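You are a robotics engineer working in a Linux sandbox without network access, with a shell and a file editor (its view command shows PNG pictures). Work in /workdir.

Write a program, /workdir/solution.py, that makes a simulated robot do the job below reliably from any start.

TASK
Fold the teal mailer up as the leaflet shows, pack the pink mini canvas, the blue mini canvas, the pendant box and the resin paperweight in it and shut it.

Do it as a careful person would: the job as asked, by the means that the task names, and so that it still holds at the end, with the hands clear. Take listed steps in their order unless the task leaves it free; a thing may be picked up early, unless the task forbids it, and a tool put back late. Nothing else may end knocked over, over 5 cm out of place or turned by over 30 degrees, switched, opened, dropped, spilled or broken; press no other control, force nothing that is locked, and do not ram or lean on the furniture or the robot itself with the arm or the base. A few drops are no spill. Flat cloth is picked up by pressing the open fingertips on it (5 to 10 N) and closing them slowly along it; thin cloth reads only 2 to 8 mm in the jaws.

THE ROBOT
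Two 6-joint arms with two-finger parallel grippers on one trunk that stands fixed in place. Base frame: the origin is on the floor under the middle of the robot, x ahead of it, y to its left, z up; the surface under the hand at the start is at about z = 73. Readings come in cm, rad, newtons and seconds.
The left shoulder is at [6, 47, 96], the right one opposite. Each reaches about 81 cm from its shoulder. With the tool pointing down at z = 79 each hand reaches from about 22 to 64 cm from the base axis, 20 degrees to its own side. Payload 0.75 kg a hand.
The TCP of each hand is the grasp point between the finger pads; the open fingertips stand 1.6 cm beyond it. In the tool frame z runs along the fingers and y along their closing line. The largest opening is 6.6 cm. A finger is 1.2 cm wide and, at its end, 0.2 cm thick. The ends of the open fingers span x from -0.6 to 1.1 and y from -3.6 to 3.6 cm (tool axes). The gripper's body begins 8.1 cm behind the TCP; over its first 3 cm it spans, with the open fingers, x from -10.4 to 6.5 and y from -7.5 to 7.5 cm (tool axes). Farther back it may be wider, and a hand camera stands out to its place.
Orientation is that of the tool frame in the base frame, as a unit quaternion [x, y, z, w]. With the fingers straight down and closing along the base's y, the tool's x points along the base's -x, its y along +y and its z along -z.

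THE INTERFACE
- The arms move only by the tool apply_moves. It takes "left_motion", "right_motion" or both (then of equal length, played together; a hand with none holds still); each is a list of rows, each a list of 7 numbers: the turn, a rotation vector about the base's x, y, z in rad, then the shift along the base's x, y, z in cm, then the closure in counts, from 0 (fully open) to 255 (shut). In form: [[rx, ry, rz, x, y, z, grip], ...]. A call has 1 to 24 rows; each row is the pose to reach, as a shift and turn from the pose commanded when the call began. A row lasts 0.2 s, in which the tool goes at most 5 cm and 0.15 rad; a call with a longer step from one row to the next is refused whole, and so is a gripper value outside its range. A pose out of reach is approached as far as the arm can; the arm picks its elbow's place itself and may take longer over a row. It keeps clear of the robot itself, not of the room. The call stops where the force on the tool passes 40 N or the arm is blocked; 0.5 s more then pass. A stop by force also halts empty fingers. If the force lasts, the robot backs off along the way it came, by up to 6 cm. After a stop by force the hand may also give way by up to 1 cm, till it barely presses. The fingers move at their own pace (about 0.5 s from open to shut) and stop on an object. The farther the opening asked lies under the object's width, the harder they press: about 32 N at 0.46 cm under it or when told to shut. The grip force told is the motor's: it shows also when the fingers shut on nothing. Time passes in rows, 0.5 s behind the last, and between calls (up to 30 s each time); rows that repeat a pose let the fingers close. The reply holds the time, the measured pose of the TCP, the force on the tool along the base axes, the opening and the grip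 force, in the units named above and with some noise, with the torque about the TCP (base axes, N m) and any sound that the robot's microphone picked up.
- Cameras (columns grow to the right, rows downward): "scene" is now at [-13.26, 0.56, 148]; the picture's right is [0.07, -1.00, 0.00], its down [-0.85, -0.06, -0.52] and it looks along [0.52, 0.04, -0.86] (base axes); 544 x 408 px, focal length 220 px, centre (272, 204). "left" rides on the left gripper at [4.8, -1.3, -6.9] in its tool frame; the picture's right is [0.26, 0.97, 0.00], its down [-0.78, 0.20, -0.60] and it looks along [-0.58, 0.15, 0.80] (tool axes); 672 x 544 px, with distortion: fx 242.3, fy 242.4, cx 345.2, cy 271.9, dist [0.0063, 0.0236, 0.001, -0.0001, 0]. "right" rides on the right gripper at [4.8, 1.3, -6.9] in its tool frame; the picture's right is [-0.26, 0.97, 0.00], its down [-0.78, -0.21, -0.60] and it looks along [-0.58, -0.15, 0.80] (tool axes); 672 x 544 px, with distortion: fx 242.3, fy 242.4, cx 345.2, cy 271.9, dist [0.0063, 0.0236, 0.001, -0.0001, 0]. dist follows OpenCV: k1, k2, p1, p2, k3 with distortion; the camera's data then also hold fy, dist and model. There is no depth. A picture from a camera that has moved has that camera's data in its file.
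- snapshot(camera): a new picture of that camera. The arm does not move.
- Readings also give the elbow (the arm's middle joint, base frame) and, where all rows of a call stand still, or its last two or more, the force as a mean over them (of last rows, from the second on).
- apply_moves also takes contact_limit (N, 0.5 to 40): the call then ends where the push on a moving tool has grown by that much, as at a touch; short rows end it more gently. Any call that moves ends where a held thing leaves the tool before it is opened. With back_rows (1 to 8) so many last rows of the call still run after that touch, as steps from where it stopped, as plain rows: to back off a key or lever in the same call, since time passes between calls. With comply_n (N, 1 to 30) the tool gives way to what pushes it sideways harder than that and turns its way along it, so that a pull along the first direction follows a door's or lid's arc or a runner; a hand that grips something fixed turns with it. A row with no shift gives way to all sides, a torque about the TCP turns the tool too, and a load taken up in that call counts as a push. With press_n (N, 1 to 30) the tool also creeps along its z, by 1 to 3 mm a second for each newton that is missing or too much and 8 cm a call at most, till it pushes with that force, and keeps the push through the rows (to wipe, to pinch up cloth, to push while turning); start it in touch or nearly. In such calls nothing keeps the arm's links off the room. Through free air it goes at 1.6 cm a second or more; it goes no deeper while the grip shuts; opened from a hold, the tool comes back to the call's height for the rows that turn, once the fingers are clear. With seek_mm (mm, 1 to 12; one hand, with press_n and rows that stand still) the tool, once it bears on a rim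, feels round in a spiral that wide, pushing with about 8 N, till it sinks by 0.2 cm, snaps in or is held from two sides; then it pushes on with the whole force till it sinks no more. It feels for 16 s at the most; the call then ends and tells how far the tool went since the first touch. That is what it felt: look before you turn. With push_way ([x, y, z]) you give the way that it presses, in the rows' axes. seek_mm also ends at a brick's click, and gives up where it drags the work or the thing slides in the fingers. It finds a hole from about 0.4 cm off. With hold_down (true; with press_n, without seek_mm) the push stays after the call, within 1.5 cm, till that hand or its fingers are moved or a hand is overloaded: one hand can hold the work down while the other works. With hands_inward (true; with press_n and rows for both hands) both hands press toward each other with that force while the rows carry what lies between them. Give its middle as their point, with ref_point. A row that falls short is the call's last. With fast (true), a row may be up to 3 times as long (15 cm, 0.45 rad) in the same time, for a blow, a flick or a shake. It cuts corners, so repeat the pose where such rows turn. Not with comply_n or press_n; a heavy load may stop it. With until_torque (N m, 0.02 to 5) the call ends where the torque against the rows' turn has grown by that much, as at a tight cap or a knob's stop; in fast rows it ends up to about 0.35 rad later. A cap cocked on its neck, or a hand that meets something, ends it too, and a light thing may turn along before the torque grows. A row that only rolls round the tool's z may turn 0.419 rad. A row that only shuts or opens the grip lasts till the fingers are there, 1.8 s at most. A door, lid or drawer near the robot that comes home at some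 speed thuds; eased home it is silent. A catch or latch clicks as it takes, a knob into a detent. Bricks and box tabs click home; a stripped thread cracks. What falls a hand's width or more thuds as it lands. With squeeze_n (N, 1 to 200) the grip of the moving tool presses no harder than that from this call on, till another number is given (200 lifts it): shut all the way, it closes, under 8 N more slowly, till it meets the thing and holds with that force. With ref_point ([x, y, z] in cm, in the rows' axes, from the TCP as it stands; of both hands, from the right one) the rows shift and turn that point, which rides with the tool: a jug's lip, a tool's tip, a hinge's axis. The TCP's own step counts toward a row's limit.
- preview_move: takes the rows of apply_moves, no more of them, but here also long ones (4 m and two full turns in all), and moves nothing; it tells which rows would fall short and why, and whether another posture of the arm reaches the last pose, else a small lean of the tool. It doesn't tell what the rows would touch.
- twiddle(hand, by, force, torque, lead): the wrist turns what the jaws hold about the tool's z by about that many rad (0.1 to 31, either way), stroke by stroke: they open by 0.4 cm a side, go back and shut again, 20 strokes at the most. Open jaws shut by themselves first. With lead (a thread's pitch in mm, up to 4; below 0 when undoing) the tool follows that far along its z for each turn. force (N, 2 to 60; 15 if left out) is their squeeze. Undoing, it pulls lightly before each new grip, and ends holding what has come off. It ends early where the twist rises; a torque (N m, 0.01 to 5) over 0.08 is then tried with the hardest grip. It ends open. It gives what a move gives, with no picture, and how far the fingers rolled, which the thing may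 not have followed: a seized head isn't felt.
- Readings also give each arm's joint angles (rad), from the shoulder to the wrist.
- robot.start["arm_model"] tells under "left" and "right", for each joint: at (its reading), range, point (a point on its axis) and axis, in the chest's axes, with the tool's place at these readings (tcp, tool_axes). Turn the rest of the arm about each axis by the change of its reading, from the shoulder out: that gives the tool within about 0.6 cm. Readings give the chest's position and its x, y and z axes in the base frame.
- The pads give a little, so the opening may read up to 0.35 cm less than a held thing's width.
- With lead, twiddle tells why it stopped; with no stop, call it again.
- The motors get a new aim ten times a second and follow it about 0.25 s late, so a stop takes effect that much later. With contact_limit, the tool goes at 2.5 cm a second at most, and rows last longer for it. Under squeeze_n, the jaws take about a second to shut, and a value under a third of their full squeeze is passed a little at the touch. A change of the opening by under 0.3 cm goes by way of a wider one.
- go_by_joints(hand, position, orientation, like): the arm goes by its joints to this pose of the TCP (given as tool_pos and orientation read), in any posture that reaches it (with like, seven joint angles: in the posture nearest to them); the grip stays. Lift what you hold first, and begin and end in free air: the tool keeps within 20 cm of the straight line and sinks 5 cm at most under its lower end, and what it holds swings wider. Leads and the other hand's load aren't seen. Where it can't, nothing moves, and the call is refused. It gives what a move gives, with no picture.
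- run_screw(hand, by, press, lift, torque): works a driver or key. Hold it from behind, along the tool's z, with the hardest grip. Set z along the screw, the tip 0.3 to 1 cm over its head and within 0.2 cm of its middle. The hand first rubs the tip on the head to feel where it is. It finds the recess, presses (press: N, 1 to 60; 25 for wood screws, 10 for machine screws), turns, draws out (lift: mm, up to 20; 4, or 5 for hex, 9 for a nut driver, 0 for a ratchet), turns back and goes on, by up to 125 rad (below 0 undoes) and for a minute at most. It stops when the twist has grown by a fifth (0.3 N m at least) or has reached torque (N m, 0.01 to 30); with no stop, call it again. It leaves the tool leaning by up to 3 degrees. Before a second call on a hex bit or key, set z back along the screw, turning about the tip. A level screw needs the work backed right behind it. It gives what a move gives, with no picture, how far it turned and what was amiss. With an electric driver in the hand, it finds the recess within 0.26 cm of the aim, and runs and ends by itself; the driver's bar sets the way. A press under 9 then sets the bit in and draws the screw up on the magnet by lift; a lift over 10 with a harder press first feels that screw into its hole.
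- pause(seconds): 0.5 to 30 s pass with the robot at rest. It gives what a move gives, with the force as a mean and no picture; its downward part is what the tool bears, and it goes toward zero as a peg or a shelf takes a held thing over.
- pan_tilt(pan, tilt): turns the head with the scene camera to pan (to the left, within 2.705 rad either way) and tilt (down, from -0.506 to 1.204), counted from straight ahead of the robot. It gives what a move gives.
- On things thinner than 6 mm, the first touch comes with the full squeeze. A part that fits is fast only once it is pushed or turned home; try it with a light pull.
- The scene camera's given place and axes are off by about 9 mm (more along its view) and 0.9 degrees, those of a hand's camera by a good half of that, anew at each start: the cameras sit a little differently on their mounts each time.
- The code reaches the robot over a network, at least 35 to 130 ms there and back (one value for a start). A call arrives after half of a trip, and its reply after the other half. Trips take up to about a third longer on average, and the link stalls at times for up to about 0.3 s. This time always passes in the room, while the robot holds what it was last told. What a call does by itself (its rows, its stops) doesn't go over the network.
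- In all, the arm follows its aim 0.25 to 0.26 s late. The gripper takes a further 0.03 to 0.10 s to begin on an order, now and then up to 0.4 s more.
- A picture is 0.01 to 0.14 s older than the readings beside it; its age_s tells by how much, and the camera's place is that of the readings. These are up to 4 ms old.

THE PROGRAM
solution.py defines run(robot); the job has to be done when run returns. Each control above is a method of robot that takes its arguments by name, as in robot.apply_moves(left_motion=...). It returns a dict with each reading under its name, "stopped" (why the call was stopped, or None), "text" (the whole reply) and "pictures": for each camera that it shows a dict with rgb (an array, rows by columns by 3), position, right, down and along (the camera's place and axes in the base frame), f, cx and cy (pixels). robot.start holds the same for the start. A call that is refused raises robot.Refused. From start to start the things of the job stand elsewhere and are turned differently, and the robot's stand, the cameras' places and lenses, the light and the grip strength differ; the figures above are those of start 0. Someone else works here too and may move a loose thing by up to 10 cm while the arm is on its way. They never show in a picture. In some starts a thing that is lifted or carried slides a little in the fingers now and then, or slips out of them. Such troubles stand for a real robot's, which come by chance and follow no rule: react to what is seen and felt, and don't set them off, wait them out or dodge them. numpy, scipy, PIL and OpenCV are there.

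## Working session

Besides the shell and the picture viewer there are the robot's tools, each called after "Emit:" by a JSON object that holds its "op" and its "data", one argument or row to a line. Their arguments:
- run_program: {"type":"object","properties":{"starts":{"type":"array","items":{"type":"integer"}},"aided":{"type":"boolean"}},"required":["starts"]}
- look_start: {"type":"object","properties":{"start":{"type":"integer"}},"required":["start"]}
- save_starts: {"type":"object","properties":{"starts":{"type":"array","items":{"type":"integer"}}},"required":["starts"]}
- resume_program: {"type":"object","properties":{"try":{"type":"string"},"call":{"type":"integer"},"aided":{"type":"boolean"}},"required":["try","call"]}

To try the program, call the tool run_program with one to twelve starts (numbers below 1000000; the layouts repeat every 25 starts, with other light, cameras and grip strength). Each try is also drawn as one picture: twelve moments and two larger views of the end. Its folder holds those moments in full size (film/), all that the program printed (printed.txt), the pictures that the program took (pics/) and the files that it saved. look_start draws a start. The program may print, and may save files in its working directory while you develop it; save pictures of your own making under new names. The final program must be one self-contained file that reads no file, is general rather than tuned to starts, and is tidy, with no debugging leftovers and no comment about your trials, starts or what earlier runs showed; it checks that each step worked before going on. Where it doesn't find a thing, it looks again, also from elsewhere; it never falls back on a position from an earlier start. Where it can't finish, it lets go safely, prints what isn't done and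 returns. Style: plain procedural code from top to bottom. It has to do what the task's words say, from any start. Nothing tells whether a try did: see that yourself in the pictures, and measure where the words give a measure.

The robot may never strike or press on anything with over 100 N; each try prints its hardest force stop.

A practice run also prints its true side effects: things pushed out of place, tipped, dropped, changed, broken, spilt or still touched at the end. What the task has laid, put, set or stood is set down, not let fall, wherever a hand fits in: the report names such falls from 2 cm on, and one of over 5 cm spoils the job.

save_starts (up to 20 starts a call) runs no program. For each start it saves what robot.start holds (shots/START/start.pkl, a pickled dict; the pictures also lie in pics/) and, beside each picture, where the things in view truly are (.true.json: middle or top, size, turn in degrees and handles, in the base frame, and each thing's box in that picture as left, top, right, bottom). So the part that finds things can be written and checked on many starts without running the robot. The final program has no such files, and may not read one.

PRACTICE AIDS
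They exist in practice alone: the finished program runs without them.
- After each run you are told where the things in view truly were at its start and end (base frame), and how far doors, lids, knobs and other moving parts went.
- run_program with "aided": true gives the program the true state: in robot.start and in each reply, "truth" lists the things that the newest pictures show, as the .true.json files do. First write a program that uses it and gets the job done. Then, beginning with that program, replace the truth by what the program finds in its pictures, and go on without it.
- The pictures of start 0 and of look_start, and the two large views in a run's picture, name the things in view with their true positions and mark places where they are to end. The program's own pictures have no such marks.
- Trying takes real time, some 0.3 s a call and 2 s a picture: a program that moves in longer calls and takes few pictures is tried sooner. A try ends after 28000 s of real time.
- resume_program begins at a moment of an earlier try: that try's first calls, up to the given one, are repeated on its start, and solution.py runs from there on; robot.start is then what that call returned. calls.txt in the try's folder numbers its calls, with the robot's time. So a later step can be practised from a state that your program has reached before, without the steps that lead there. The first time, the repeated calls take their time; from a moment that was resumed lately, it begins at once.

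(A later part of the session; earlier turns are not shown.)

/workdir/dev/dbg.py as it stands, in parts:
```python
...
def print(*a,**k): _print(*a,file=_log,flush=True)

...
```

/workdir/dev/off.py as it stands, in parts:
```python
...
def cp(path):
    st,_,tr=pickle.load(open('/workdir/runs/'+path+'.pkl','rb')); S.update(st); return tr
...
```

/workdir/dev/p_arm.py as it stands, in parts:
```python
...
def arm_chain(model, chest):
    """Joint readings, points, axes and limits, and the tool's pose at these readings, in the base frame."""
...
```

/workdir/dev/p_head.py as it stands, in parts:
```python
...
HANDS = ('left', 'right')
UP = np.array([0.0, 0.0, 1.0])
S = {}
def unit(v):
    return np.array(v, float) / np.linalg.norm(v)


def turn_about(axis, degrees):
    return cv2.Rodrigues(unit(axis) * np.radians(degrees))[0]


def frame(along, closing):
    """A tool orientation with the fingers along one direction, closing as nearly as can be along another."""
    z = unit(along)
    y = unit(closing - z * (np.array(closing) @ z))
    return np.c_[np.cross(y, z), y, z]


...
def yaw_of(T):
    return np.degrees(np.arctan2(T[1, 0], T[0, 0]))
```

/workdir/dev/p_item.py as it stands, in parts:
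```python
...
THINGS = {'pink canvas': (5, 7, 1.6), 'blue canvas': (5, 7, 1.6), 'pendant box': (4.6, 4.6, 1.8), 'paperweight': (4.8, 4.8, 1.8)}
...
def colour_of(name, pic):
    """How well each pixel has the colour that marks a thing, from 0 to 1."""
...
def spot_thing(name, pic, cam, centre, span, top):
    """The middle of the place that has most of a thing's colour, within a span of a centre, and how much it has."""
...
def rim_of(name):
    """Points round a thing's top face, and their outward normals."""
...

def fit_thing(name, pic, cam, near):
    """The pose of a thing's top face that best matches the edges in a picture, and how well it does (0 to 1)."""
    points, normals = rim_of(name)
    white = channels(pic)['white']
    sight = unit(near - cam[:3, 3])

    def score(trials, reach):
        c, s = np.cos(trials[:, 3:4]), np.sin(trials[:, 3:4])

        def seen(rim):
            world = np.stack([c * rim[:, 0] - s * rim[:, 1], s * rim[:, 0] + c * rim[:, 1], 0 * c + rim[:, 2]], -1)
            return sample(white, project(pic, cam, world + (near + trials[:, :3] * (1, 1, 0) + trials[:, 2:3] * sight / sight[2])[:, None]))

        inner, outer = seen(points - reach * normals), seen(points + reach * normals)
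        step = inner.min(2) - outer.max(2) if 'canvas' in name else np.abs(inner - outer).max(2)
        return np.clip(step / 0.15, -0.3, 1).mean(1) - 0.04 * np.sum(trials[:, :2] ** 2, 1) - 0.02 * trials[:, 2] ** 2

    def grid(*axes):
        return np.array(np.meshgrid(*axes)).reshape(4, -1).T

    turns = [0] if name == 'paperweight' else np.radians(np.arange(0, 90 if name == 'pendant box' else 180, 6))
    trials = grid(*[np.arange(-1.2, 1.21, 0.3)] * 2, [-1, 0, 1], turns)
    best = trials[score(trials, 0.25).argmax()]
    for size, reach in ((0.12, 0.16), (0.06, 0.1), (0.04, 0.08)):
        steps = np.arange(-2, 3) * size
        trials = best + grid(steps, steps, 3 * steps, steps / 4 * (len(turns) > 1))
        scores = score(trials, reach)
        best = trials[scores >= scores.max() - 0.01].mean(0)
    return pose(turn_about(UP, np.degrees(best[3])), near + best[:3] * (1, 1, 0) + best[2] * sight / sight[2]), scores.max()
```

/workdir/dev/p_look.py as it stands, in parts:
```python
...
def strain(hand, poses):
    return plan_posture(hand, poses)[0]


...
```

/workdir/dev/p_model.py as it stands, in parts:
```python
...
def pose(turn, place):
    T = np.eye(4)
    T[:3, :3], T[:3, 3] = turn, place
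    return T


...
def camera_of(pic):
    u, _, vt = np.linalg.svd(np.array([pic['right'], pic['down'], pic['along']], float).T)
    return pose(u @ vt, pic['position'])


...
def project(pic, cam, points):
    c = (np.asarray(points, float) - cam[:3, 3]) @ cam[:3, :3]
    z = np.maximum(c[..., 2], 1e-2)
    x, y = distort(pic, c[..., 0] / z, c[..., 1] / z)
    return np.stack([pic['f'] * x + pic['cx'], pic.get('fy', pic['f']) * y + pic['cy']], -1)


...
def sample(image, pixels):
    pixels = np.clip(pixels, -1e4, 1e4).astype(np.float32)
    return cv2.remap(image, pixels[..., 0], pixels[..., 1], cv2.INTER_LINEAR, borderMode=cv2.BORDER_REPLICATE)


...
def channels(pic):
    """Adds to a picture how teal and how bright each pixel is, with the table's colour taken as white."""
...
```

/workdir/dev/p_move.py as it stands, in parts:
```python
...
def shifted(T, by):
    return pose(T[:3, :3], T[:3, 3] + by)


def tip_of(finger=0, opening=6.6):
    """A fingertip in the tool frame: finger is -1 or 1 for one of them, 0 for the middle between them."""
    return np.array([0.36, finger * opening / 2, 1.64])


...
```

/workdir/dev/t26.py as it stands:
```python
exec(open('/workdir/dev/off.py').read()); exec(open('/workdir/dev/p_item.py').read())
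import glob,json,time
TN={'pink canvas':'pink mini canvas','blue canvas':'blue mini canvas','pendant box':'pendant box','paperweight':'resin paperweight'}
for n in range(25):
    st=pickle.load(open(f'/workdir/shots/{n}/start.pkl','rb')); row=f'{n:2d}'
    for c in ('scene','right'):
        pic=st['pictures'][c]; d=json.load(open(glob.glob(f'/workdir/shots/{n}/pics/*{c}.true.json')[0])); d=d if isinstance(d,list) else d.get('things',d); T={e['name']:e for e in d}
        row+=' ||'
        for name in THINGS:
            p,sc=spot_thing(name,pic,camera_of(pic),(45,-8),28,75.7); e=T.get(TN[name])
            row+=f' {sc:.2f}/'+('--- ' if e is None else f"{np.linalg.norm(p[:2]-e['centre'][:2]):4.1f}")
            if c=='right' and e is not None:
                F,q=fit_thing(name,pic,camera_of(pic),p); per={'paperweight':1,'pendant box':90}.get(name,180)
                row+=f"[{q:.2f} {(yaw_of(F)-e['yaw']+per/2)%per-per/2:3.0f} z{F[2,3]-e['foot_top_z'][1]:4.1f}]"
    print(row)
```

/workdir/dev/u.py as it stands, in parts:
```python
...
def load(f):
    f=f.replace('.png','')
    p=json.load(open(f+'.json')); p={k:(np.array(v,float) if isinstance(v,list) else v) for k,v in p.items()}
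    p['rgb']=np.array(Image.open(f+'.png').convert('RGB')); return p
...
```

```bash
cd /workdir; grep -l -i -r "goal\|to end\|place" shots/*/pics/*.true.json runs/074_start14/pics/*.json 2>/dev/null | head; python3 - <<'E'
import json,glob
seen=set()
for f in glob.glob('/workdir/shots/*/pics/*.true.json'):
    d=json.load(open(f))
    for e in d['things']:
        k=(e['name'],tuple(e.keys()))
        if k not in seen:
            seen.add(k); print(e)
E
```

```text
{'name': 'teal mailer', 'centre': [48.0, 30.6, 73.1], 'size': [19.6, 11.8, 0.3], 'yaw': -29.0, 'tilt': 0, 'foot_top_z': [73.0, 73.3], 'box': [172, 197, 234, 247]}
{'name': 'pink mini canvas', 'centre': [45.8, -11.8, 74.9], 'size': [5.0, 7.0, 1.6], 'yaw': -33.0, 'tilt': 0, 'foot_top_z': [74.1, 75.7], 'box': [312, 221, 337, 243]}
{'name': 'teal mailer inside', 'top': [48.2, 30.9, 73.3], 'size': [15.2, 9.1], 'yaw': -29.0}
{'name': 'blue mini canvas', 'centre': [52.6, -16.4, 74.9], 'size': [5.0, 7.0, 1.6], 'yaw': -40.0, 'tilt': 0, 'foot_top_z': [74.1, 75.7], 'box': [324, 206, 349, 227]}
{'name': 'pendant box', 'centre': [52.4, -3.1, 75.0], 'size': [4.6, 4.6, 1.8], 'yaw': -43.0, 'tilt': 0, 'foot_top_z': [74.1, 75.9], 'box': [290, 206, 308, 222]}
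{'name': 'resin paperweight', 'centre': [59.2, -7.7, 75.0], 'size': [4.8, 4.8, 1.8], 'yaw': -37.0, 'tilt': 0, 'foot_top_z': [74.1, 75.9], 'box': [305, 195, 319, 207]}
{'name': 'order board', 'centre': [52.6, -9.5, 73.5], 'size': [17.0, 26.0, 1.1], 'yaw': -37.0, 'tilt': 0, 'foot_top_z': [73.0, 74.1], 'box': [274, 187, 361, 254]}
{'name': 'teal mailer left front ear', 'centre': [33.2, 28.8, 73.1], 'handles': [[31.6, 30.1, 73.1]], 'moves': 'turns', 'axis': [0.48, 0.88, 0.0], 'pivot': [35.4, 27.3, 73.1], 'now': -0.0, 'shut_open': [90.0, 0.0], 'box': [187, 247, 210, 265]}
{'name': 'teal mailer front wall', 'centre': [43.7, 22.9, 73.1], 'moves': 'turns', 'axis': [-0.88, 0.48, 0.0], 'pivot': [45.1, 25.4, 73.1], 'now': 0.0, 'shut_open': [90.0, 0.0], 'box': [197, 210, 246, 255]}
{'name': 'teal mailer left outer wall', 'centre': [36.8, 36.7, 73.1], 'moves': 'turns', 'axis': [0.48, 0.88, 0.0], 'pivot': [39.4, 35.3, 73.1], 'now': -0.0, 'shut_open': [90.0, 0.0], 'box': [158, 231, 197, 260]}
{'name': 'teal mailer left wall top', 'centre': [34.0, 38.3, 73.1], 'moves': 'turns', 'axis': [0.48, 0.88, 0.0], 'pivot': [34.3, 38.1, 73.1], 'now': -0.0, 'shut_open': [90.0, 0.0], 'box': [158, 243, 183, 261]}
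{'name': 'teal mailer left inner wall', 'centre': [31.2, 39.8, 73.1], 'handles': [[29.4, 40.8, 73.1]], 'moves': 'turns', 'axis': [0.48, 0.88, 0.0], 'pivot': [33.7, 38.4, 73.1], 'now': 0.0, 'shut_open': [90.0, 0.0], 'box': [144, 244, 181, 274]}
{'name': 'teal mailer right front ear', 'centre': [54.4, 17.1, 73.1], 'handles': [[56.4, 16.5, 73.1]], 'moves': 'turns', 'axis': [-0.48, -0.88, 0.0], 'pivot': [52.0, 18.2, 73.1], 'now': -0.0, 'shut_open': [90.0, 0.0], 'box': [235, 202, 252, 217]}
{'name': 'teal mailer left back ear', 'centre': [41.5, 44.0, 73.1], 'handles': [[39.5, 44.6, 73.1]], 'moves': 'turns', 'axis': [0.48, 0.88, 0.0], 'pivot': [43.9, 42.9, 73.1], 'now': 0.0, 'shut_open': [90.0, 0.0], 'box': [152, 223, 172, 240]}
{'name': 'teal mailer back wall', 'centre': [52.2, 38.3, 73.1], 'moves': 'turns', 'axis': [0.88, -0.48, 0.0], 'pivot': [50.8, 35.7, 73.1], 'now': -0.0, 'shut_open': [90.0, 0.0], 'box': [161, 191, 210, 230]}
{'name': 'teal mailer right outer wall', 'centre': [59.1, 24.4, 73.1], 'moves': 'turns', 'axis': [-0.48, -0.88, 0.0], 'pivot': [56.6, 25.8, 73.1], 'now': -0.0, 'shut_open': [90.0, 0.0], 'box': [211, 188, 245, 210]}
{'name': 'teal mailer left front ear', 'centre': [33.2, 28.8, 73.1], 'handles': [[31.6, 30.1, 73.1]], 'moves': 'turns', 'axis': [0.48, 0.88, 0.0], 'pivot': [35.4, 27.3, 73.1], 'now': -0.0, 'shut_open': [90.0, 0.0]}
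{'name': 'teal mailer left outer wall', 'centre': [36.8, 36.7, 73.1], 'moves': 'turns', 'axis': [0.48, 0.88, 0.0], 'pivot': [39.4, 35.3, 73.1], 'now': -0.0, 'shut_open': [90.0, 0.0]}
{'name': 'teal mailer left wall top', 'centre': [34.0, 38.3, 73.1], 'moves': 'turns', 'axis': [0.48, 0.88, 0.0], 'pivot': [34.3, 38.1, 73.1], 'now': -0.0, 'shut_open': [90.0, 0.0]}
{'name': 'teal mailer left inner wall', 'centre': [31.2, 39.8, 73.1], 'handles': [[29.4, 40.8, 73.1]], 'moves': 'turns', 'axis': [0.48, 0.88, 0.0], 'pivot': [33.7, 38.4, 73.1], 'now': 0.0, 'shut_open': [90.0, 0.0]}
{'name': 'teal mailer left back ear', 'centre': [41.5, 44.0, 73.1], 'handles': [[39.5, 44.6, 73.1]], 'moves': 'turns', 'axis': [0.48, 0.88, 0.0], 'pivot': [43.9, 42.9, 73.1], 'now': 0.0, 'shut_open': [90.0, 0.0]}
{'name': 'teal mailer back wall', 'centre': [52.2, 38.3, 73.1], 'moves': 'turns', 'axis': [0.88, -0.48, 0.0], 'pivot': [50.8, 35.7, 73.1], 'now': -0.0, 'shut_open': [90.0, 0.0]}
{'name': 'resin paperweight', 'centre': [59.2, -7.7, 75.0], 'size': [4.8, 4.8, 1.8], 'yaw': -37.0, 'tilt': 0, 'foot_top_z': [74.1, 75.9]}
{'name': 'teal mailer right back ear', 'centre': [53.7, 27.4, 73.1], 'handles': [[54.0, 25.3, 73.1]], 'moves': 'turns', 'axis': [-0.94, -0.35, 0.0], 'pivot': [52.9, 29.9, 73.1], 'now': 0.0, 'shut_open': [90.0, 0.0], 'box': [243, 184, 254, 193]}
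{'name': 'teal mailer right wall top', 'centre': [46.9, 20.7, 73.1], 'moves': 'turns', 'axis': [-0.94, -0.35, 0.0], 'pivot': [46.8, 21.1, 73.1], 'now': 0.0, 'shut_open': [90.0, 0.0]}
{'name': 'teal mailer right inner wall', 'centre': [48.0, 17.8, 73.1], 'handles': [[48.7, 15.8, 73.1]], 'moves': 'turns', 'axis': [-0.94, -0.35, 0.0], 'pivot': [47.0, 20.4, 73.1], 'now': 0.0, 'shut_open': [90.0, 0.0], 'box': [257, 191, 272, 210]}
{'name': 'teal mailer lid', 'centre': [57.6, 41.8, 73.1], 'moves': 'turns', 'axis': [0.35, -0.94, 0.0], 'pivot': [52.2, 39.8, 73.1], 'now': -0.0, 'shut_open': [90.0, 0.0], 'box': [206, 170, 241, 189]}
{'name': 'teal mailer right lid wing', 'centre': [61.5, 31.7, 73.1], 'handles': [[63.4, 30.3, 73.1]], 'moves': 'turns', 'axis': [-0.94, -0.35, 0.0], 'pivot': [60.5, 33.6, 73.1], 'now': 0.0, 'shut_open': [90.0, 0.0], 'box': [240, 171, 250, 184]}
{'name': 'teal mailer', 'centre': [41.3, 35.7, 73.1], 'size': [19.6, 11.8, 0.3], 'yaw': -69.0, 'tilt': 0, 'foot_top_z': [73.0, 73.3]}
{'name': 'pink mini canvas', 'centre': [44.0, -10.1, 74.9], 'size': [5.0, 7.0, 1.6], 'yaw': -62.0, 'tilt': 0, 'foot_top_z': [74.1, 75.7]}
{'name': 'blue mini canvas', 'centre': [47.9, -17.4, 74.9], 'size': [5.0, 7.0, 1.6], 'yaw': -69.0, 'tilt': 0, 'foot_top_z': [74.1, 75.7]}
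{'name': 'pendant box', 'centre': [54.0, -5.6, 75.0], 'size': [4.6, 4.6, 1.8], 'yaw': -72.0, 'tilt': 0, 'foot_top_z': [74.1, 75.9]}
{'name': 'teal mailer right outer wall', 'centre': [45.8, 23.8, 73.1], 'moves': 'turns', 'axis': [-0.94, -0.35, 0.0], 'pivot': [44.7, 26.5, 73.1], 'now': -0.0, 'shut_open': [90.0, 0.0]}
{'name': 'teal mailer right back ear', 'centre': [53.7, 27.4, 73.1], 'handles': [[54.0, 25.3, 73.1]], 'moves': 'turns', 'axis': [-0.94, -0.35, 0.0], 'pivot': [52.9, 29.9, 73.1], 'now': 0.0, 'shut_open': [90.0, 0.0]}
{'name': 'teal mailer front wall', 'centre': [33.1, 32.6, 73.1], 'moves': 'turns', 'axis': [-0.35, 0.94, 0.0], 'pivot': [35.8, 33.6, 73.1], 'now': 0.0, 'shut_open': [90.0, 0.0]}
{'name': 'teal mailer right front ear', 'centre': [37.4, 21.3, 73.1], 'handles': [[38.5, 19.5, 73.1]], 'moves': 'turns', 'axis': [-0.94, -0.35, 0.0], 'pivot': [36.3, 23.7, 73.1], 'now': -0.0, 'shut_open': [90.0, 0.0]}
{'name': 'teal mailer right inner wall', 'centre': [48.0, 17.8, 73.1], 'handles': [[48.7, 15.8, 73.1]], 'moves': 'turns', 'axis': [-0.94, -0.35, 0.0], 'pivot': [47.0, 20.4, 73.1], 'now': 0.0, 'shut_open': [90.0, 0.0]}
{'name': 'teal mailer lid', 'centre': [57.6, 41.8, 73.1], 'moves': 'turns', 'axis': [0.35, -0.94, 0.0], 'pivot': [52.2, 39.8, 73.1], 'now': -0.0, 'shut_open': [90.0, 0.0]}
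{'name': 'teal mailer right lid wing', 'centre': [61.5, 31.7, 73.1], 'handles': [[63.4, 30.3, 73.1]], 'moves': 'turns', 'axis': [-0.94, -0.35, 0.0], 'pivot': [60.5, 33.6, 73.1], 'now': 0.0, 'shut_open': [90.0, 0.0]}
{'name': 'teal mailer right wall top', 'centre': [46.9, 20.7, 73.1], 'moves': 'turns', 'axis': [-0.94, -0.35, 0.0], 'pivot': [46.8, 21.1, 73.1], 'now': 0.0, 'shut_open': [90.0, 0.0], 'box': [249, 69, 283, 182]}
{'name': 'teal mailer left lid wing', 'centre': [34.3, 23.2, 73.1], 'handles': [[32.3, 22.0, 73.1]], 'moves': 'turns', 'axis': [-0.9, 0.44, 0.0], 'pivot': [35.5, 25.0, 73.1], 'now': 0.0, 'shut_open': [90.0, 0.0], 'box': [239, 204, 258, 222]}
{'name': 'teal mailer tuck flap', 'centre': [31.8, 36.6, 73.1], 'handles': [[30.2, 37.3, 73.1]], 'moves': 'turns', 'axis': [0.44, 0.9, 0.0], 'pivot': [34.1, 35.4, 73.1], 'now': -0.0, 'shut_open': [90.0, 0.0], 'box': [206, 199, 237, 225]}
{'name': 'teal mailer tuck flap', 'centre': [31.8, 36.6, 73.1], 'handles': [[30.2, 37.3, 73.1]], 'moves': 'turns', 'axis': [0.44, 0.9, 0.0], 'pivot': [34.1, 35.4, 73.1], 'now': -0.0, 'shut_open': [90.0, 0.0]}
{'name': 'teal mailer left lid wing', 'centre': [59.4, 29.1, 73.1], 'handles': [[61.5, 30.2, 73.1]], 'moves': 'turns', 'axis': [0.85, -0.53, 0.0], 'pivot': [58.1, 27.5, 73.1], 'now': 0.0, 'shut_open': [90.0, 0.0]}
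{'name': 'purple poured coaster', 'centre': [46.5, -40.5, 73.4], 'size': [9.5, 9.5, 0.8], 'yaw': -86.0, 'tilt': 0, 'foot_top_z': [73.0, 73.8], 'box': [459, 245, 498, 283]}
{'name': 'purple poured coaster', 'centre': [46.5, -40.5, 73.4], 'size': [9.5, 9.5, 0.8], 'yaw': -86.0, 'tilt': 0, 'foot_top_z': [73.0, 73.8]}
```

View /workdir/runs/074_start14/film.png

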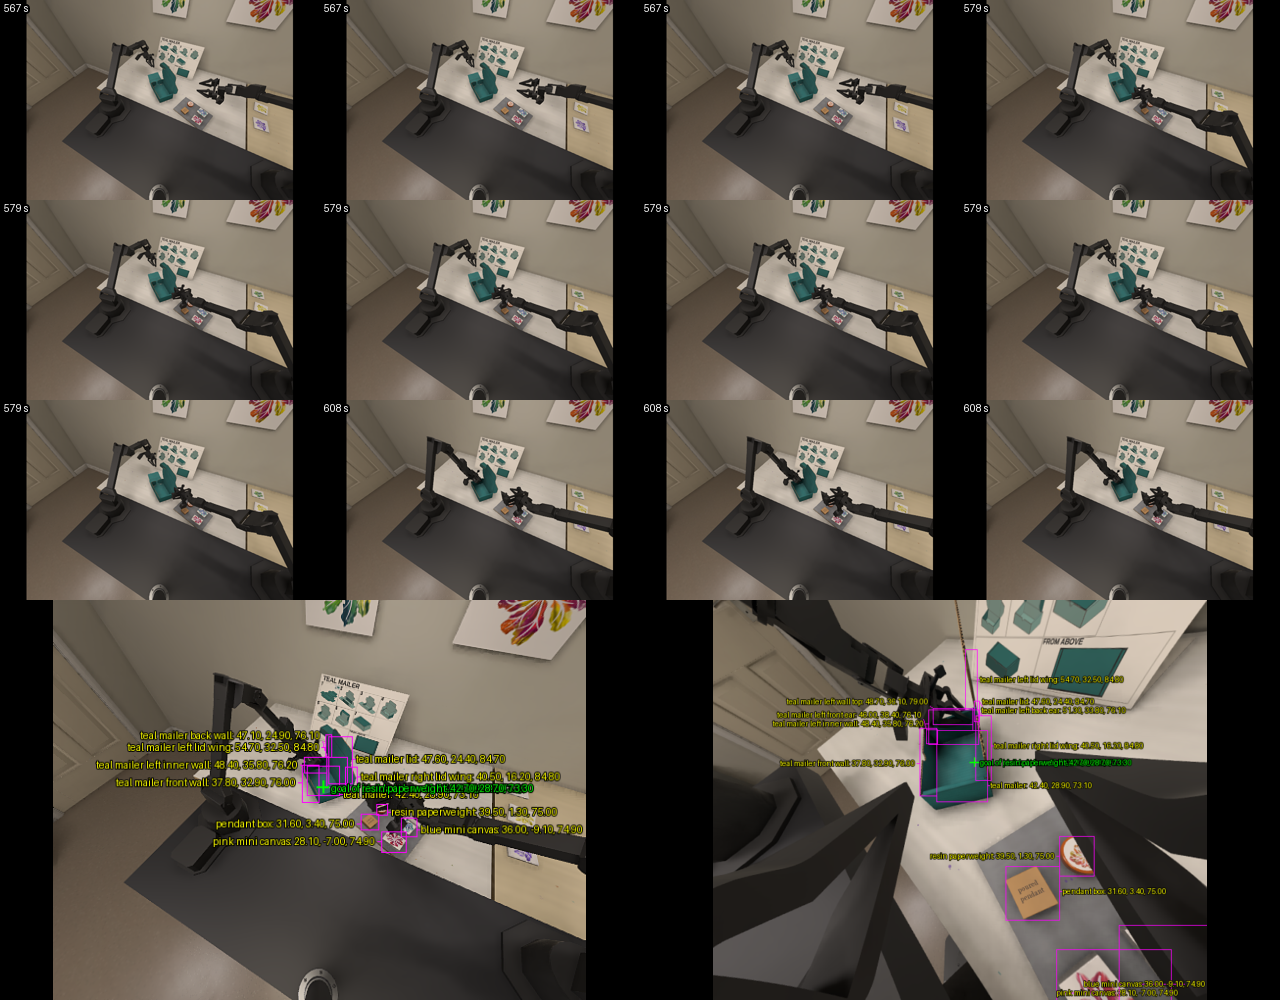

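```bash
cd /workdir/dev
cat > t29.py <<'E'
exec(open('/workdir/dev/off.py').read()); exec(open('/workdir/dev/p_item.py').read())
import glob,json,time
cp('074_start14/cp_homeL'); S['twist']={h:np.eye(3) for h in HANDS}; S['shift']={h:np.zeros(3) for h in HANDS}
TN={'pink canvas':'pink mini canvas','blue canvas':'blue mini canvas','pendant box':'pendant box','paperweight':'resin paperweight'}
def hold_of(name, way, pitch):
    turn = turn_about(UP, way) @ frame(-UP, [1,0,0]) @ turn_about([0,1,0], pitch)
    return pose(turn, [0,0,0.35-THINGS[name][2]] - turn @ tip_of())
def ways_round(name):
    return range(0, 360, {'paperweight': 30, 'pendant box': 90}.get(name, 180))
for n in range(25):
    st=pickle.load(open(f'/workdir/shots/{n}/start.pkl','rb')); row=f'{n:2d}'
    S['chain'] = {h: arm_chain(st['arm_model'][h], np.array(st['chest position'])) for h in HANDS}
    d=json.load(open(glob.glob(f'/workdir/shots/{n}/pics/*scene.true.json')[0])); T={e['name']:e for e in d['things']}
    pic=st['pictures']['scene']
    for name in THINGS:
        e=T[TN[name]]; P=pose(turn_about(UP,e['yaw']),[*e['centre'][:2],e['foot_top_z'][1]])
        p,sc=spot_thing(name,pic,camera_of(pic),(45,-8),28,75.7); F,q=fit_thing(name,pic,camera_of(pic),p); per={'paperweight':1,'pendant box':90}.get(name,180)
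        def best(hand,pitches): return min((strain(hand,[shifted(P@hold_of(name,w,p),5*UP),P@hold_of(name,w,p)]),p) for w in ways_round(name) for p in pitches)
        a=best('left',[15]); b=best('left',[-25]); c=best('right',[-25,25])
        row+=f" |({e['centre'][0]:2.0f},{e['centre'][1]:3.0f}) e{(yaw_of(F)-e['yaw']+per/2)%per-per/2:3.0f} {min(a[0],9):.1f} {min(b[0],9):.1f} {min(c[0],9):.1f}"
    print(row)
print(S['chain']['left']['points'][0],S['chain']['right']['points'][0])
E
time python3 t29.py
```

```text
 0 |(50,-23) e -1 9.0 9.0 0.1 |(44,-18) e -0 9.0 9.0 0.0 |(43,-31) e -2 9.0 9.0 0.0 |(37,-26) e  0 9.0 9.0 0.0
 1 |(58,-26) e  0 9.0 9.0 0.1 |(59,-18) e -1 9.0 9.0 0.1 |(47,-23) e -1 9.0 9.0 0.0 |(48,-15) e  0 9.0 9.0 0.0
 2 |(35,-28) e -1 9.0 9.0 0.0 |(40,-33) e 88 9.0 9.0 0.0 |(43,-20) e -1 9.0 9.0 0.0 |(49,-26) e  0 9.0 9.0 0.0
 3 |(46,-12) e -0 9.0 9.0 0.0 |(53,-16) e -1 9.0 9.0 0.0 |(52, -3) e -1 6.1 1.5 0.0 |(59, -8) e  0 9.0 9.0 0.4
 4 |(36,-10) e  0 0.9 0.0 0.0 |(28,-13) e  1 0.8 0.0 0.0 |(38,-21) e  1 9.0 9.0 0.0 |(31,-24) e  0 9.0 9.0 0.0
 5 |(56,-18) e -1 9.0 9.0 0.1 |(55,-10) e  3 9.0 9.0 0.1 |(45,-19) e -1 9.0 9.0 0.0 |(44,-11) e  0 9.0 7.5 0.0
 6 |(48,-25) e -0 9.0 9.0 0.0 |(43,-18) e -1 9.0 9.0 0.0 |(39,-31) e  1 9.0 9.0 0.0 |(34,-24) e  0 9.0 9.0 0.0
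 7 |(43,  4) e -1 0.1 0.1 0.9 |(43, -4) e -0 1.1 0.4 0.1 |(54,  4) e  1 3.3 0.5 7.6 |(54, -5) e  0 9.0 9.0 0.0
 8 |(56,-27) e -2 9.0 9.0 0.0 |(55,-19) e  2 9.0 9.0 0.1 |(45,-28) e -2 9.0 9.0 0.0 |(44,-20) e  0 9.0 9.0 0.0
 9 |(39,-12) e -2 9.0 9.0 0.0 |(45,-18) e -1 9.0 9.0 0.0 |(46, -4) e -1 2.8 0.1 0.0 |(52,-10) e  0 9.0 9.0 0.0
10 |(39, -6) e -1 6.8 9.0 0.1 |(43,-14) e -1 9.0 9.0 0.1 |(50, -2) e -2 6.5 0.6 0.1 |(53,-10) e  0 9.0 9.0 0.0
11 |(46,-21) e  1 9.0 9.0 0.0 |(38,-19) e -0 9.0 9.0 0.0 |(44,-32) e  1 9.0 9.0 0.0 |(36,-30) e  0 9.0 9.0 0.0
12 |(47, -5) e -0 7.4 6.1 0.1 |(46,-13) e -0 9.0 9.0 0.1 |(58, -7) e 14 9.0 9.0 0.8 |(57,-15) e  0 9.0 9.0 0.0
13 |(58,-30) e -1 9.0 9.0 0.1 |(62,-23) e  3 9.0 9.0 0.5 |(49,-24) e -1 9.0 9.0 0.1 |(54,-17) e  0 9.0 9.0 0.0
14 |(28, -7) e  0 0.1 0.1 0.0 |(36, -9) e -1 3.2 0.8 0.1 |(32,  3) e  1 0.0 0.1 0.0 |(40,  1) e  0 0.1 0.0 0.0
15 |(40,-15) e  2 9.0 9.0 0.1 |(46,-10) e  1 9.0 9.0 0.1 |(33, -6) e  2 2.4 0.0 0.1 |(40, -1) e  0 0.1 0.0 0.0
16 |(45,  2) e  1 0.1 0.1 0.6 |(45, -6) e  1 9.0 1.5 0.1 |(56,  2) e -1 8.3 4.5 9.0 |(56, -7) e  0 9.0 9.0 0.0
17 |(53,-15) e  1 9.0 9.0 0.1 |(45,-17) e  0 9.0 9.0 0.1 |(56,-26) e -0 9.0 9.0 0.0 |(48,-28) e  0 9.0 9.0 0.0
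18 |(42,-25) e -1 9.0 9.0 0.1 |(50,-21) e  0 9.0 9.0 0.1 |(38,-15) e  0 9.0 9.0 0.0 |(45,-11) e  0 9.0 9.0 0.0
19 |(39,-10) e -2 9.0 9.0 0.1 |(43,-17) e -2 9.0 9.0 0.1 |(49, -5) e -1 9.0 1.0 0.0 |(53,-12) e  0 9.0 9.0 0.0
20 |(51,-13) e  1 9.0 9.0 0.1 |(43,-10) e -0 9.0 9.0 0.1 |(46,-23) e -1 9.0 9.0 0.0 |(39,-20) e  0 9.0 9.0 0.0
21 |(32,-11) e  1 6.7 1.5 0.1 |(31,-19) e  1 9.0 9.0 0.1 |(42,-13) e  2 9.0 9.0 0.1 |(41,-21) e  0 9.0 9.0 0.0
22 |(52, -6) e  1 9.0 8.5 0.1 |(43, -7) e -0 8.6 1.1 0.1 |(52,-18) e  2 9.0 9.0 0.1 |(44,-18) e  0 9.0 9.0 0.0
23 |(44,-10) e  0 9.0 9.0 0.0 |(48,-17) e -0 9.0 9.0 0.0 |(54, -6) e  0 9.0 9.0 0.0 |(58,-13) e  0 9.0 9.0 0.0
24 |(40,-24) e  1 9.0 9.0 0.0 |(46,-29) e  0 9.0 9.0 0.0 |(47,-16) e -0 9.0 9.0 0.0 |(54,-21) e  0 9.0 9.0 0.0
[ 6.02 46.98 91.19] [  6.02 -47.02  91.18]
real	0m58.633s
user	0m57.512s
sys	0m1.085s
```

```bash
cd /workdir/dev; python3 - <<'E'
s=open('p_item.py').read()
a=s.index('def fit_thing')
s=s[:a]+'''def fit_thing(name, pic, cam, near, deep=1.0):
    """The pose of a thing's top face that best matches its outline in a picture, and how well it does (0 to 1)."""
    points, normals = rim_of(name)
    white = channels(pic)['white']
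    sight = unit(near - cam[:3, 3])

    def score(trials, reach):
        c, s = np.cos(trials[:, 3:4]), np.sin(trials[:, 3:4])

        def turned(rim):
            return np.stack([c * rim[:, 0] - s * rim[:, 1], s * rim[:, 0] + c * rim[:, 1], 0 * c], -1)

        out = turned(normals)
        rim = turned(points) + (near + trials[:, :3] * (1, 1, 0) + trials[:, 2:3] * sight / sight[2])[:, None]
        rim[..., 2] -= THINGS[name][2] * (np.sum((cam[:3, 3] - rim) * out, -1) > 0)
        inner, outer = (sample(white, project(pic, cam, rim + d * out)) for d in (-reach, reach))
        step = np.clip(np.abs(inner - outer).max(2) / 0.12, 0, 1) * (np.minimum(inner.max(2), outer.max(2)) > 0.25)
        return step.mean(1) - 0.04 * np.sum(trials[:, :2] ** 2, 1) - 0.02 * trials[:, 2] ** 2

    def grid(*axes):
        return np.array(np.meshgrid(*axes)).reshape(4, -1).T

    turns = [0] if name == 'paperweight' else np.radians(np.arange(0, 90 if name == 'pendant box' else 180, 6))
    trials = grid(*[np.arange(-1.2, 1.21, 0.3)] * 2, [-deep, 0, deep], turns)
    best = trials[score(trials, 0.25).argmax()]
    for size, reach in ((0.12, 0.16), (0.06, 0.1), (0.04, 0.08)):
        steps = np.arange(-2, 3) * size
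        trials = best + grid(steps, steps, 3 * steps * deep, steps / 4 * (len(turns) > 1))
        scores = score(trials, reach)
        best = trials[scores >= scores.max() - 0.01].mean(0)
    return pose(turn_about(UP, np.degrees(best[3])), near + best[:3] * (1, 1, 0) + best[2] * sight / sight[2]), scores.max()
'''
open('p_item2.py','w').write(s)
E
sed 's/p_item.py/p_item2.py/; s/if c==.right. and e is not None/if e is not None/' t26.py > t26b.py; python3 t26b.py | cut -c1-250
```

```text
Traceback (most recent call last):
  File "/workdir/dev/t26b.py", line 13, in <module>
    F,q=fit_thing(name,pic,camera_of(pic),p); per={'paperweight':1,'pendant box':90}.get(name,180)
        ~~~~~~~~~^^^^^^^^^^^^^^^^^^^^^^^^^^^
  File "<string>", line 75, in fit_thing
  File "<string>", line 63, in score
  File "<string>", line 61, in turned
ValueError: all input arrays must have the same shape
```

```bash
cd /workdir/dev; sed -i 's/+ c \* rim\[:, 1\], 0 \* c\], -1)/+ c * rim[:, 1], c * rim[:, 2]], -1)/' p_item2.py; python3 t26b.py | cut -c1-250
```

```text
 0 || 0.19/ 1.8[0.69  -1 z-0.3] 0.42/ 1.7[0.77   2 z-0.7] 0.40/ 0.9[0.42  -1 z 0.6] 0.21/ 1.3[0.67   0 z-0.2] || 0.31/ 0.7[0.81   1 z-1.3] 0.32/ 0.3[0.95   1 z-1.1] 0.67/ 0.4[0.84   1 z-0.5] 0.25/ 0.5[0.96   0 z-0.5]
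 1 || 0.28/ 2.2[0.69  -2 z 0.4] 0.29/ 2.2[0.62 -89 z-0.5] 0.64/ 1.5[0.60  -1 z-0.2] 0.36/ 0.5[0.74   0 z-0.4] || 0.36/ 1.1[0.83   2 z-0.4] 0.32/ 1.1[0.57   5 z-0.8] 0.64/ 1.3[0.87   1 z-0.8] 0.28/ 1.7[0.65   0 z-1.4]
 2 || 0.08/ 1.3[0.69  -0 z-0.5] 0.42/ 3.0[0.51  -1 z-0.5] 0.64/ 1.5[0.40  -1 z-0.2] 0.28/ 3.0[0.39   0 z-0.3] || 0.28/ 1.5[0.99  -2 z-0.2] 0.31/ 1.8[1.00  -2 z-0.4] 0.67/ 1.5[0.99  -2 z-0.3] 0.27/ 1.2[0.93   0 z-0.7]
 3 || 0.18/ 1.3[0.78  -1 z-0.3] 0.25/ 1.4[0.54   0 z-0.7] 0.67/ 1.4[0.44   0 z-0.2] 0.32/ 2.8[0.32   0 z-0.1] || 0.38/ 0.5[0.99   2 z-0.3] 0.37/ 1.0[0.87   1 z-0.5] 0.11/ 0.5[0.41  12 z-0.4] 0.42/ 1.2[0.86   0 z-0.9]
 4 || 0.25/ 0.4[0.85  -2 z-0.3] 0.50/ 0.3[0.79  -1 z-0.7] 0.65/ 0.5[0.57   1 z-0.4] 0.30/ 1.4[0.73   0 z-0.6] || 0.26/ 1.3[0.99   3 z-0.1] 0.42/ 0.6[1.00   4 z-0.0] 0.69/ 1.3[0.71   3 z 0.1] 0.17/ 1.6[0.86   0 z-0.5]
 5 || 0.13/ 3.4[0.56  -3 z-0.3] 0.51/ 3.3[0.61   1 z-0.5] 0.51/ 2.3[0.41  -1 z-0.1] 0.13/ 0.9[0.30   0 z-0.2] || 0.31/ 3.8[0.64  -3 z 0.1] 0.32/ 3.7[0.67  89 z-1.8] 0.63/ 3.2[0.90  -2 z-0.8] 0.27/ 3.6[0.92   0 z-0.8]
 6 || 0.24/ 1.4[0.58   1 z-0.7] 0.21/ 1.0[0.56  -1 z-0.9] 0.65/ 1.5[0.44   1 z-0.4] 0.30/ 2.2[0.61   0 z-0.8] || 0.37/ 1.7[1.00   1 z-0.3] 0.28/ 1.7[0.99   1 z-0.7] 0.67/ 1.9[0.99   1 z-0.8] 0.24/ 2.1[1.00   0 z-0.6]
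 7 || 0.24/ 0.9[0.65   0 z-1.1] 0.22/ 1.1[0.59  -1 z-1.1] 0.64/ 0.9[0.45   2 z-0.5] 0.41/ 2.2[0.63   0 z-0.8] || 0.00/40.5[0.61   4 z-0.5] 0.43/32.5[0.68  75 z 0.4] 0.00/54.4[0.00  16 z-0.2] 0.00/48.7[0.00   0 z-0.2]
 8 || 0.17/ 0.7[0.46   1 z-0.7] 0.40/ 0.4[0.51  -2 z-0.3] 0.65/ 1.0[0.43  -3 z-0.1] 0.17/ 2.4[0.43   0 z-0.4] || 0.30/ 1.6[0.69   1 z 1.1] 0.24/ 1.4[0.77   1 z-0.8] 0.68/ 0.9[0.67   2 z-0.5] 0.31/ 1.4[0.85   0 z-0.8]
 9 || 0.19/ 1.6[0.67  -0 z-0.8] 0.24/ 2.1[0.55   0 z-0.9] 0.66/ 1.8[0.48  -1 z-0.2] 0.33/ 3.1[0.54   0 z-0.8] || 0.36/ 1.2[0.99   0 z-0.3] 0.37/ 1.0[0.94  -0 z-0.8] 0.59/ 1.2[0.85   2 z-0.5] 0.34/ 0.6[0.92   0 z-0.7]
10 || 0.29/ 0.5[0.59  -0 z-1.1] 0.48/ 0.5[0.60  -0 z-1.4] 0.59/ 0.3[0.39  -0 z-0.1] 0.40/ 1.0[0.53   0 z-0.7] || 0.24/ 1.1[0.98  -1 z-0.3] 0.48/ 1.0[0.94  -1 z-0.6] 0.68/ 1.0[0.69  -1 z-0.1] 0.30/ 0.6[0.68   0 z-0.5]
11 || 0.12/ 0.6[0.71  -1 z-0.4] 0.39/ 0.4[0.76  -1 z-0.3] 0.50/ 0.1[0.48  -2 z 0.1] 0.17/ 1.3[0.60   0 z-0.5] || 0.37/ 1.3[0.99   1 z-0.4] 0.26/ 1.1[1.00   1 z-0.1] 0.66/ 0.8[0.98   2 z-0.9] 0.29/ 0.7[1.00   0 z-0.4]
12 || 0.05/ 0.6[0.58   1 z-0.3] 0.19/ 0.7[0.54  -2 z-0.4] 0.36/ 1.1[0.28  14 z-0.1] 0.11/ 2.5[0.17   0 z-0.1] || 0.28/ 3.8[0.73  -2 z-1.5] 0.30/ 3.9[0.80  -2 z-1.6] 0.67/ 4.1[0.55   0 z-0.3] 0.44/ 4.3[0.60   0 z-0.7]
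13 || 0.14/ 3.9[0.54  -2 z 0.6] 0.53/ 3.9[0.57  -1 z-0.5] 0.50/ 2.3[0.33   2 z-0.2] 0.13/ 0.7[0.24   0 z 0.1] || 0.37/ 1.9[0.81  -4 z 0.6] 0.38/ 2.3[0.75  -4 z-2.1] 0.71/ 1.3[0.84  -4 z 0.3] 0.37/ 1.6[0.95   0 z-0.4]
14 || 0.33/ 1.3[0.78   0 z-0.0] 0.51/ 1.5[0.81   0 z 0.4] 0.62/ 1.2[0.55   0 z-0.2] 0.23/ 0.3[0.75   0 z-0.2] || 0.32/ 1.6[1.00   1 z 0.1] 0.29/ 1.6[0.99  -0 z 0.1] 0.66/ 1.5[0.98   1 z-0.7] 0.22/ 1.5[0.93   0 z-0.4]
15 || 0.08/ 1.4[0.53   2 z-0.5] 0.39/ 1.9[0.51   2 z-0.1] 0.57/ 1.6[0.38   2 z 0.0] 0.11/ 2.2[0.37   0 z-0.1] || 0.28/ 2.6[0.97   2 z-0.7] 0.37/ 3.2[0.83  -0 z-2.1] 0.64/ 2.8[1.00  -0 z-0.3] 0.21/ 3.3[0.94   0 z-0.8]
16 || 0.06/ 1.5[0.59  -0 z-0.5] 0.30/ 1.1[0.61   1 z-0.6] 0.52/ 1.5[0.34   2 z-0.2] 0.18/ 3.6[0.23   0 z-0.5] || 0.30/ 1.2[0.98   2 z-0.4] 0.38/ 1.7[0.97   2 z-0.2] 0.70/ 1.4[0.68   4 z-0.2] 0.33/ 0.8[0.80   0 z-0.4]
17 || 0.29/ 2.3[0.66  -0 z-1.0] 0.44/ 2.0[0.63  -0 z-1.1] 0.60/ 2.1[0.48   3 z 0.5] 0.36/ 2.5[0.65   0 z-0.6] || 0.24/ 3.8[0.74  -7 z-1.6] 0.42/ 3.0[0.77  -6 z-0.7] 0.51/ 5.3[0.60  -5 z-0.3] 0.22/ 5.5[0.68   0 z-1.3]
18 || 0.19/ 2.4[0.46  -0 z-1.0] 0.36/ 2.9[0.48  -2 z-1.2] 0.58/ 2.9[0.44   0 z-0.5] 0.28/ 3.7[0.55   0 z-1.0] || 0.36/ 1.5[0.99   1 z-0.4] 0.38/ 1.2[0.93   2 z-1.1] 0.65/ 1.0[1.00   1 z-0.6] 0.25/ 1.0[0.71   0 z-0.7]
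19 || 0.12/ 2.3[0.64   1 z-0.3] 0.30/ 2.9[0.59   1 z-0.5] 0.60/ 2.7[0.30  -5 z-0.1] 0.23/ 1.6[0.30   0 z-0.2] || 0.28/ 1.0[0.97   0 z-0.7] 0.43/ 1.3[0.86   1 z-0.9] 0.63/ 1.3[0.78  -1 z-0.6] 0.28/ 2.0[0.75   0 z-0.9]
20 || 0.23/ 1.7[0.67  -0 z-0.2] 0.53/ 1.7[0.74   1 z-0.4] 0.57/ 1.4[0.52   2 z 0.1] 0.27/ 2.1[0.72   0 z-0.5] || 0.24/ 3.3[0.74  -0 z-1.1] 0.41/ 2.5[0.89   0 z-0.6] 0.58/ 3.2[0.69   2 z-0.1] 0.22/ 3.3[0.85   0 z-1.2]
21 || 0.22/ 0.4[0.74   0 z-0.7] 0.27/ 0.4[0.72   0 z-0.9] 0.65/ 0.6[0.47   3 z-0.1] 0.33/ 1.2[0.63   0 z-0.5] || 0.28/ 3.8[0.99   4 z-0.6] 0.31/ 4.0[1.00   3 z-0.3] 0.67/ 2.9[0.96   6 z-0.5] 0.32/ 3.4[0.95   0 z-0.5]
22 || 0.14/ 2.1[0.67  -1 z-0.6] 0.38/ 2.1[0.74  -0 z-0.1] 0.63/ 2.1[0.46   0 z-0.1] 0.30/ 2.3[0.65   0 z-0.5] || 0.31/ 0.7[0.80  -5 z-0.6] 0.33/ 0.8[0.86  -5 z-0.1] 0.67/ 0.0[0.55  -3 z-0.3] 0.33/ 1.7[0.59   0 z-0.8]
23 || 0.10/ 1.1[0.65   2 z-0.5] 0.43/ 0.9[0.51   1 z-0.7] 0.63/ 0.5[0.33  -2 z-0.2] 0.32/ 1.2[0.33   0 z-0.3] || 0.00/37.4[0.02 -89 z 0.1] 0.00/36.1[0.02 -82 z 0.1] 0.00/47.9[0.00 -42 z-0.2] 0.00/47.0[0.00   0 z-0.2]
24 || 0.31/ 1.7[0.81   1 z-0.2] 0.39/ 1.6[0.62   3 z-0.7] 0.67/ 2.0[0.48   0 z-0.3] 0.42/ 3.1[0.57   0 z-0.9] || 0.37/ 0.8[1.00  -1 z-0.0] 0.34/ 0.9[0.98  -1 z-0.2] 0.68/ 0.8[0.98  -2 z-0.2] 0.35/ 1.2[0.89   0 z-0.9]
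```

```bash
cd /workdir/dev; python3 - <<'E'
s=open('p_item2.py').read()
s=s.replace("""        step = np.clip(np.abs(inner - outer).max(2) / 0.12, 0, 1) * (np.minimum(inner.max(2), outer.max(2)) > 0.25)
""","""        step = np.clip(np.abs(inner - outer).max(2) / 0.12, 0, 1) * (np.minimum(inner.max(2), outer.max(2)) > 0.25)
        step -= 0.7 * sample(marks, project(pic, cam, rim + 0.5 * out))
""").replace("""    white = channels(pic)['white']
    sight""","""    white, marks = channels(pic)['white'], colour_of(name, pic).astype(np.float32)
    sight""")
open('p_item.py','w').write(s)
E
sed 's/if c==.right. and e is not None/if e is not None/' t26.py > t26b.py; python3 t26b.py | cut -c1-250 | sed 's/[0-9.]*\/ *[0-9.]*\[/[/g'
```

```text
 0 || [0.69  -1 z-0.3] [0.46   2 z-0.8] [0.42  -1 z 0.6] [0.67   0 z-0.2] || [0.81   1 z-1.3] [0.95   1 z-1.1] [0.84   1 z-0.5] [0.96   0 z-0.5]
 1 || [0.69  -2 z 0.4] [0.61 -88 z 0.2] [0.60  -1 z-0.2] [0.74   0 z-0.4] || [0.83   2 z-0.4] [0.50  36 z-0.4] [0.87   1 z-0.8] [0.65   0 z-1.4]
 2 || [0.69  -0 z-0.5] [0.50  -1 z-0.5] [0.40  -1 z-0.2] [0.39   0 z-0.3] || [0.99  -2 z-0.2] [0.99  -2 z-0.4] [0.99  -2 z-0.3] [0.93   0 z-0.7]
 3 || [0.78  -1 z-0.3] [0.54  -0 z-0.7] [0.44   0 z-0.1] [0.31   0 z 0.0] || [0.99   2 z-0.3] [0.87   1 z-0.5] [0.41  12 z-0.4] [0.86   0 z-0.9]
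 4 || [0.85  -2 z-0.3] [0.78  -1 z-0.8] [0.57   1 z-0.4] [0.73   0 z-0.6] || [0.99   3 z-0.1] [0.92   2 z-0.2] [0.71   3 z 0.1] [0.86   0 z-0.5]
 5 || [0.56  -3 z-0.3] [0.52   1 z-0.4] [0.41  -1 z-0.1] [0.30   0 z-0.2] || [0.64  -3 z 0.1] [0.65  89 z-1.7] [0.90  -2 z-0.8] [0.92   0 z-0.8]
 6 || [0.58   1 z-0.7] [0.56  -1 z-0.9] [0.43   1 z-0.4] [0.61   0 z-0.8] || [1.00   1 z-0.3] [0.99   1 z-0.7] [0.99   1 z-0.8] [1.00   0 z-0.6]
 7 || [0.65   0 z-1.1] [0.62  -3 z-1.0] [0.45   3 z-0.5] [0.63   0 z-0.8] || [0.61   4 z-0.4] [0.36  75 z 0.4] [0.00  16 z-0.2] [0.00   0 z-0.2]
 8 || [0.46   1 z-0.7] [0.49  -2 z-0.3] [0.43  -3 z-0.1] [0.43   0 z-0.4] || [0.69   1 z 1.1] [0.77   1 z-0.8] [0.67   2 z-0.5] [0.85   0 z-0.8]
 9 || [0.67  -0 z-0.8] [0.55   0 z-0.9] [0.48  -1 z-0.2] [0.54   0 z-0.8] || [0.99   0 z-0.3] [0.94  -0 z-0.8] [0.85   2 z-0.5] [0.92   0 z-0.7]
10 || [0.59  -0 z-1.1] [0.60  -0 z-1.4] [0.39  -0 z-0.0] [0.52   0 z-0.7] || [0.98  -1 z-0.3] [0.93  -1 z-0.7] [0.69  -1 z-0.1] [0.68   0 z-0.5]
11 || [0.71  -1 z-0.4] [0.58  -1 z-0.3] [0.48  -2 z 0.1] [0.60   0 z-0.5] || [0.99   1 z-0.4] [1.00   1 z-0.1] [0.98   2 z-0.9] [1.00   0 z-0.4]
12 || [0.58   1 z-0.3] [0.54  -1 z-0.4] [0.27  14 z-0.1] [0.17   0 z-0.1] || [0.73  -2 z-1.5] [0.80  -2 z-1.6] [0.55   0 z-0.3] [0.60   0 z-0.7]
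13 || [0.54  -2 z 0.6] [0.43  -1 z-0.4] [0.32   2 z-0.2] [0.24   0 z 0.1] || [0.81  -4 z 0.6] [0.75  -4 z-2.1] [0.84  -4 z 0.3] [0.96   0 z-0.3]
14 || [0.78   0 z-0.0] [0.78  -0 z 0.3] [0.55   0 z-0.2] [0.75   0 z-0.2] || [1.00   1 z 0.1] [0.99  -0 z 0.1] [0.98   1 z-0.7] [0.93   0 z-0.4]
15 || [0.53   2 z-0.5] [0.51   2 z-0.1] [0.38   2 z 0.0] [0.37   0 z-0.1] || [0.97   2 z-0.7] [0.82  -0 z-2.1] [1.00  -0 z-0.3] [0.94   0 z-0.8]
16 || [0.59  -0 z-0.5] [0.54   1 z-0.7] [0.34   2 z-0.2] [0.23   0 z-0.5] || [0.98   2 z-0.4] [0.97   2 z-0.2] [0.68   4 z-0.2] [0.80   0 z-0.4]
17 || [0.66  -0 z-1.0] [0.62  -1 z-1.0] [0.48   3 z 0.5] [0.65   0 z-0.6] || [0.74  -7 z-1.6] [0.65  -6 z-1.2] [0.60  -5 z-0.3] [0.68   0 z-1.3]
18 || [0.46  -0 z-1.0] [0.48  -2 z-1.2] [0.44   0 z-0.5] [0.55   0 z-1.0] || [0.99   1 z-0.4] [0.93   2 z-1.1] [1.00   1 z-0.6] [0.71   0 z-0.7]
19 || [0.64   1 z-0.3] [0.57   0 z-0.5] [0.30  -5 z-0.1] [0.30   0 z-0.2] || [0.97   0 z-0.7] [0.80   1 z-0.9] [0.78  -1 z-0.6] [0.75   0 z-0.9]
20 || [0.67  -0 z-0.2] [0.70   0 z-0.5] [0.52   2 z 0.1] [0.72   0 z-0.5] || [0.74  -0 z-1.1] [0.85   0 z-0.6] [0.69   2 z-0.1] [0.85   0 z-1.2]
21 || [0.74   0 z-0.7] [0.72   0 z-0.9] [0.47   3 z-0.1] [0.63   0 z-0.5] || [0.99   4 z-0.6] [1.00   3 z-0.3] [0.96   6 z-0.5] [0.95   0 z-0.5]
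22 || [0.67  -1 z-0.6] [0.74  -0 z-0.1] [0.46   0 z-0.1] [0.65   0 z-0.5] || [0.80  -5 z-0.6] [0.85  -5 z-0.1] [0.55  -3 z-0.3] [0.59   0 z-0.8]
23 || [0.65   2 z-0.5] [0.47   1 z-0.7] [0.33  -2 z-0.2] [0.33   0 z-0.3] || [0.02 -89 z 0.1] [0.02 -82 z 0.1] [0.00 -42 z-0.2] [0.00   0 z-0.2]
24 || [0.81   1 z-0.2] [0.62   2 z-0.7] [0.48   0 z-0.3] [0.56   0 z-0.8] || [1.00  -1 z-0.0] [0.98  -1 z-0.2] [0.98  -2 z-0.2] [0.89   0 z-0.9]
```

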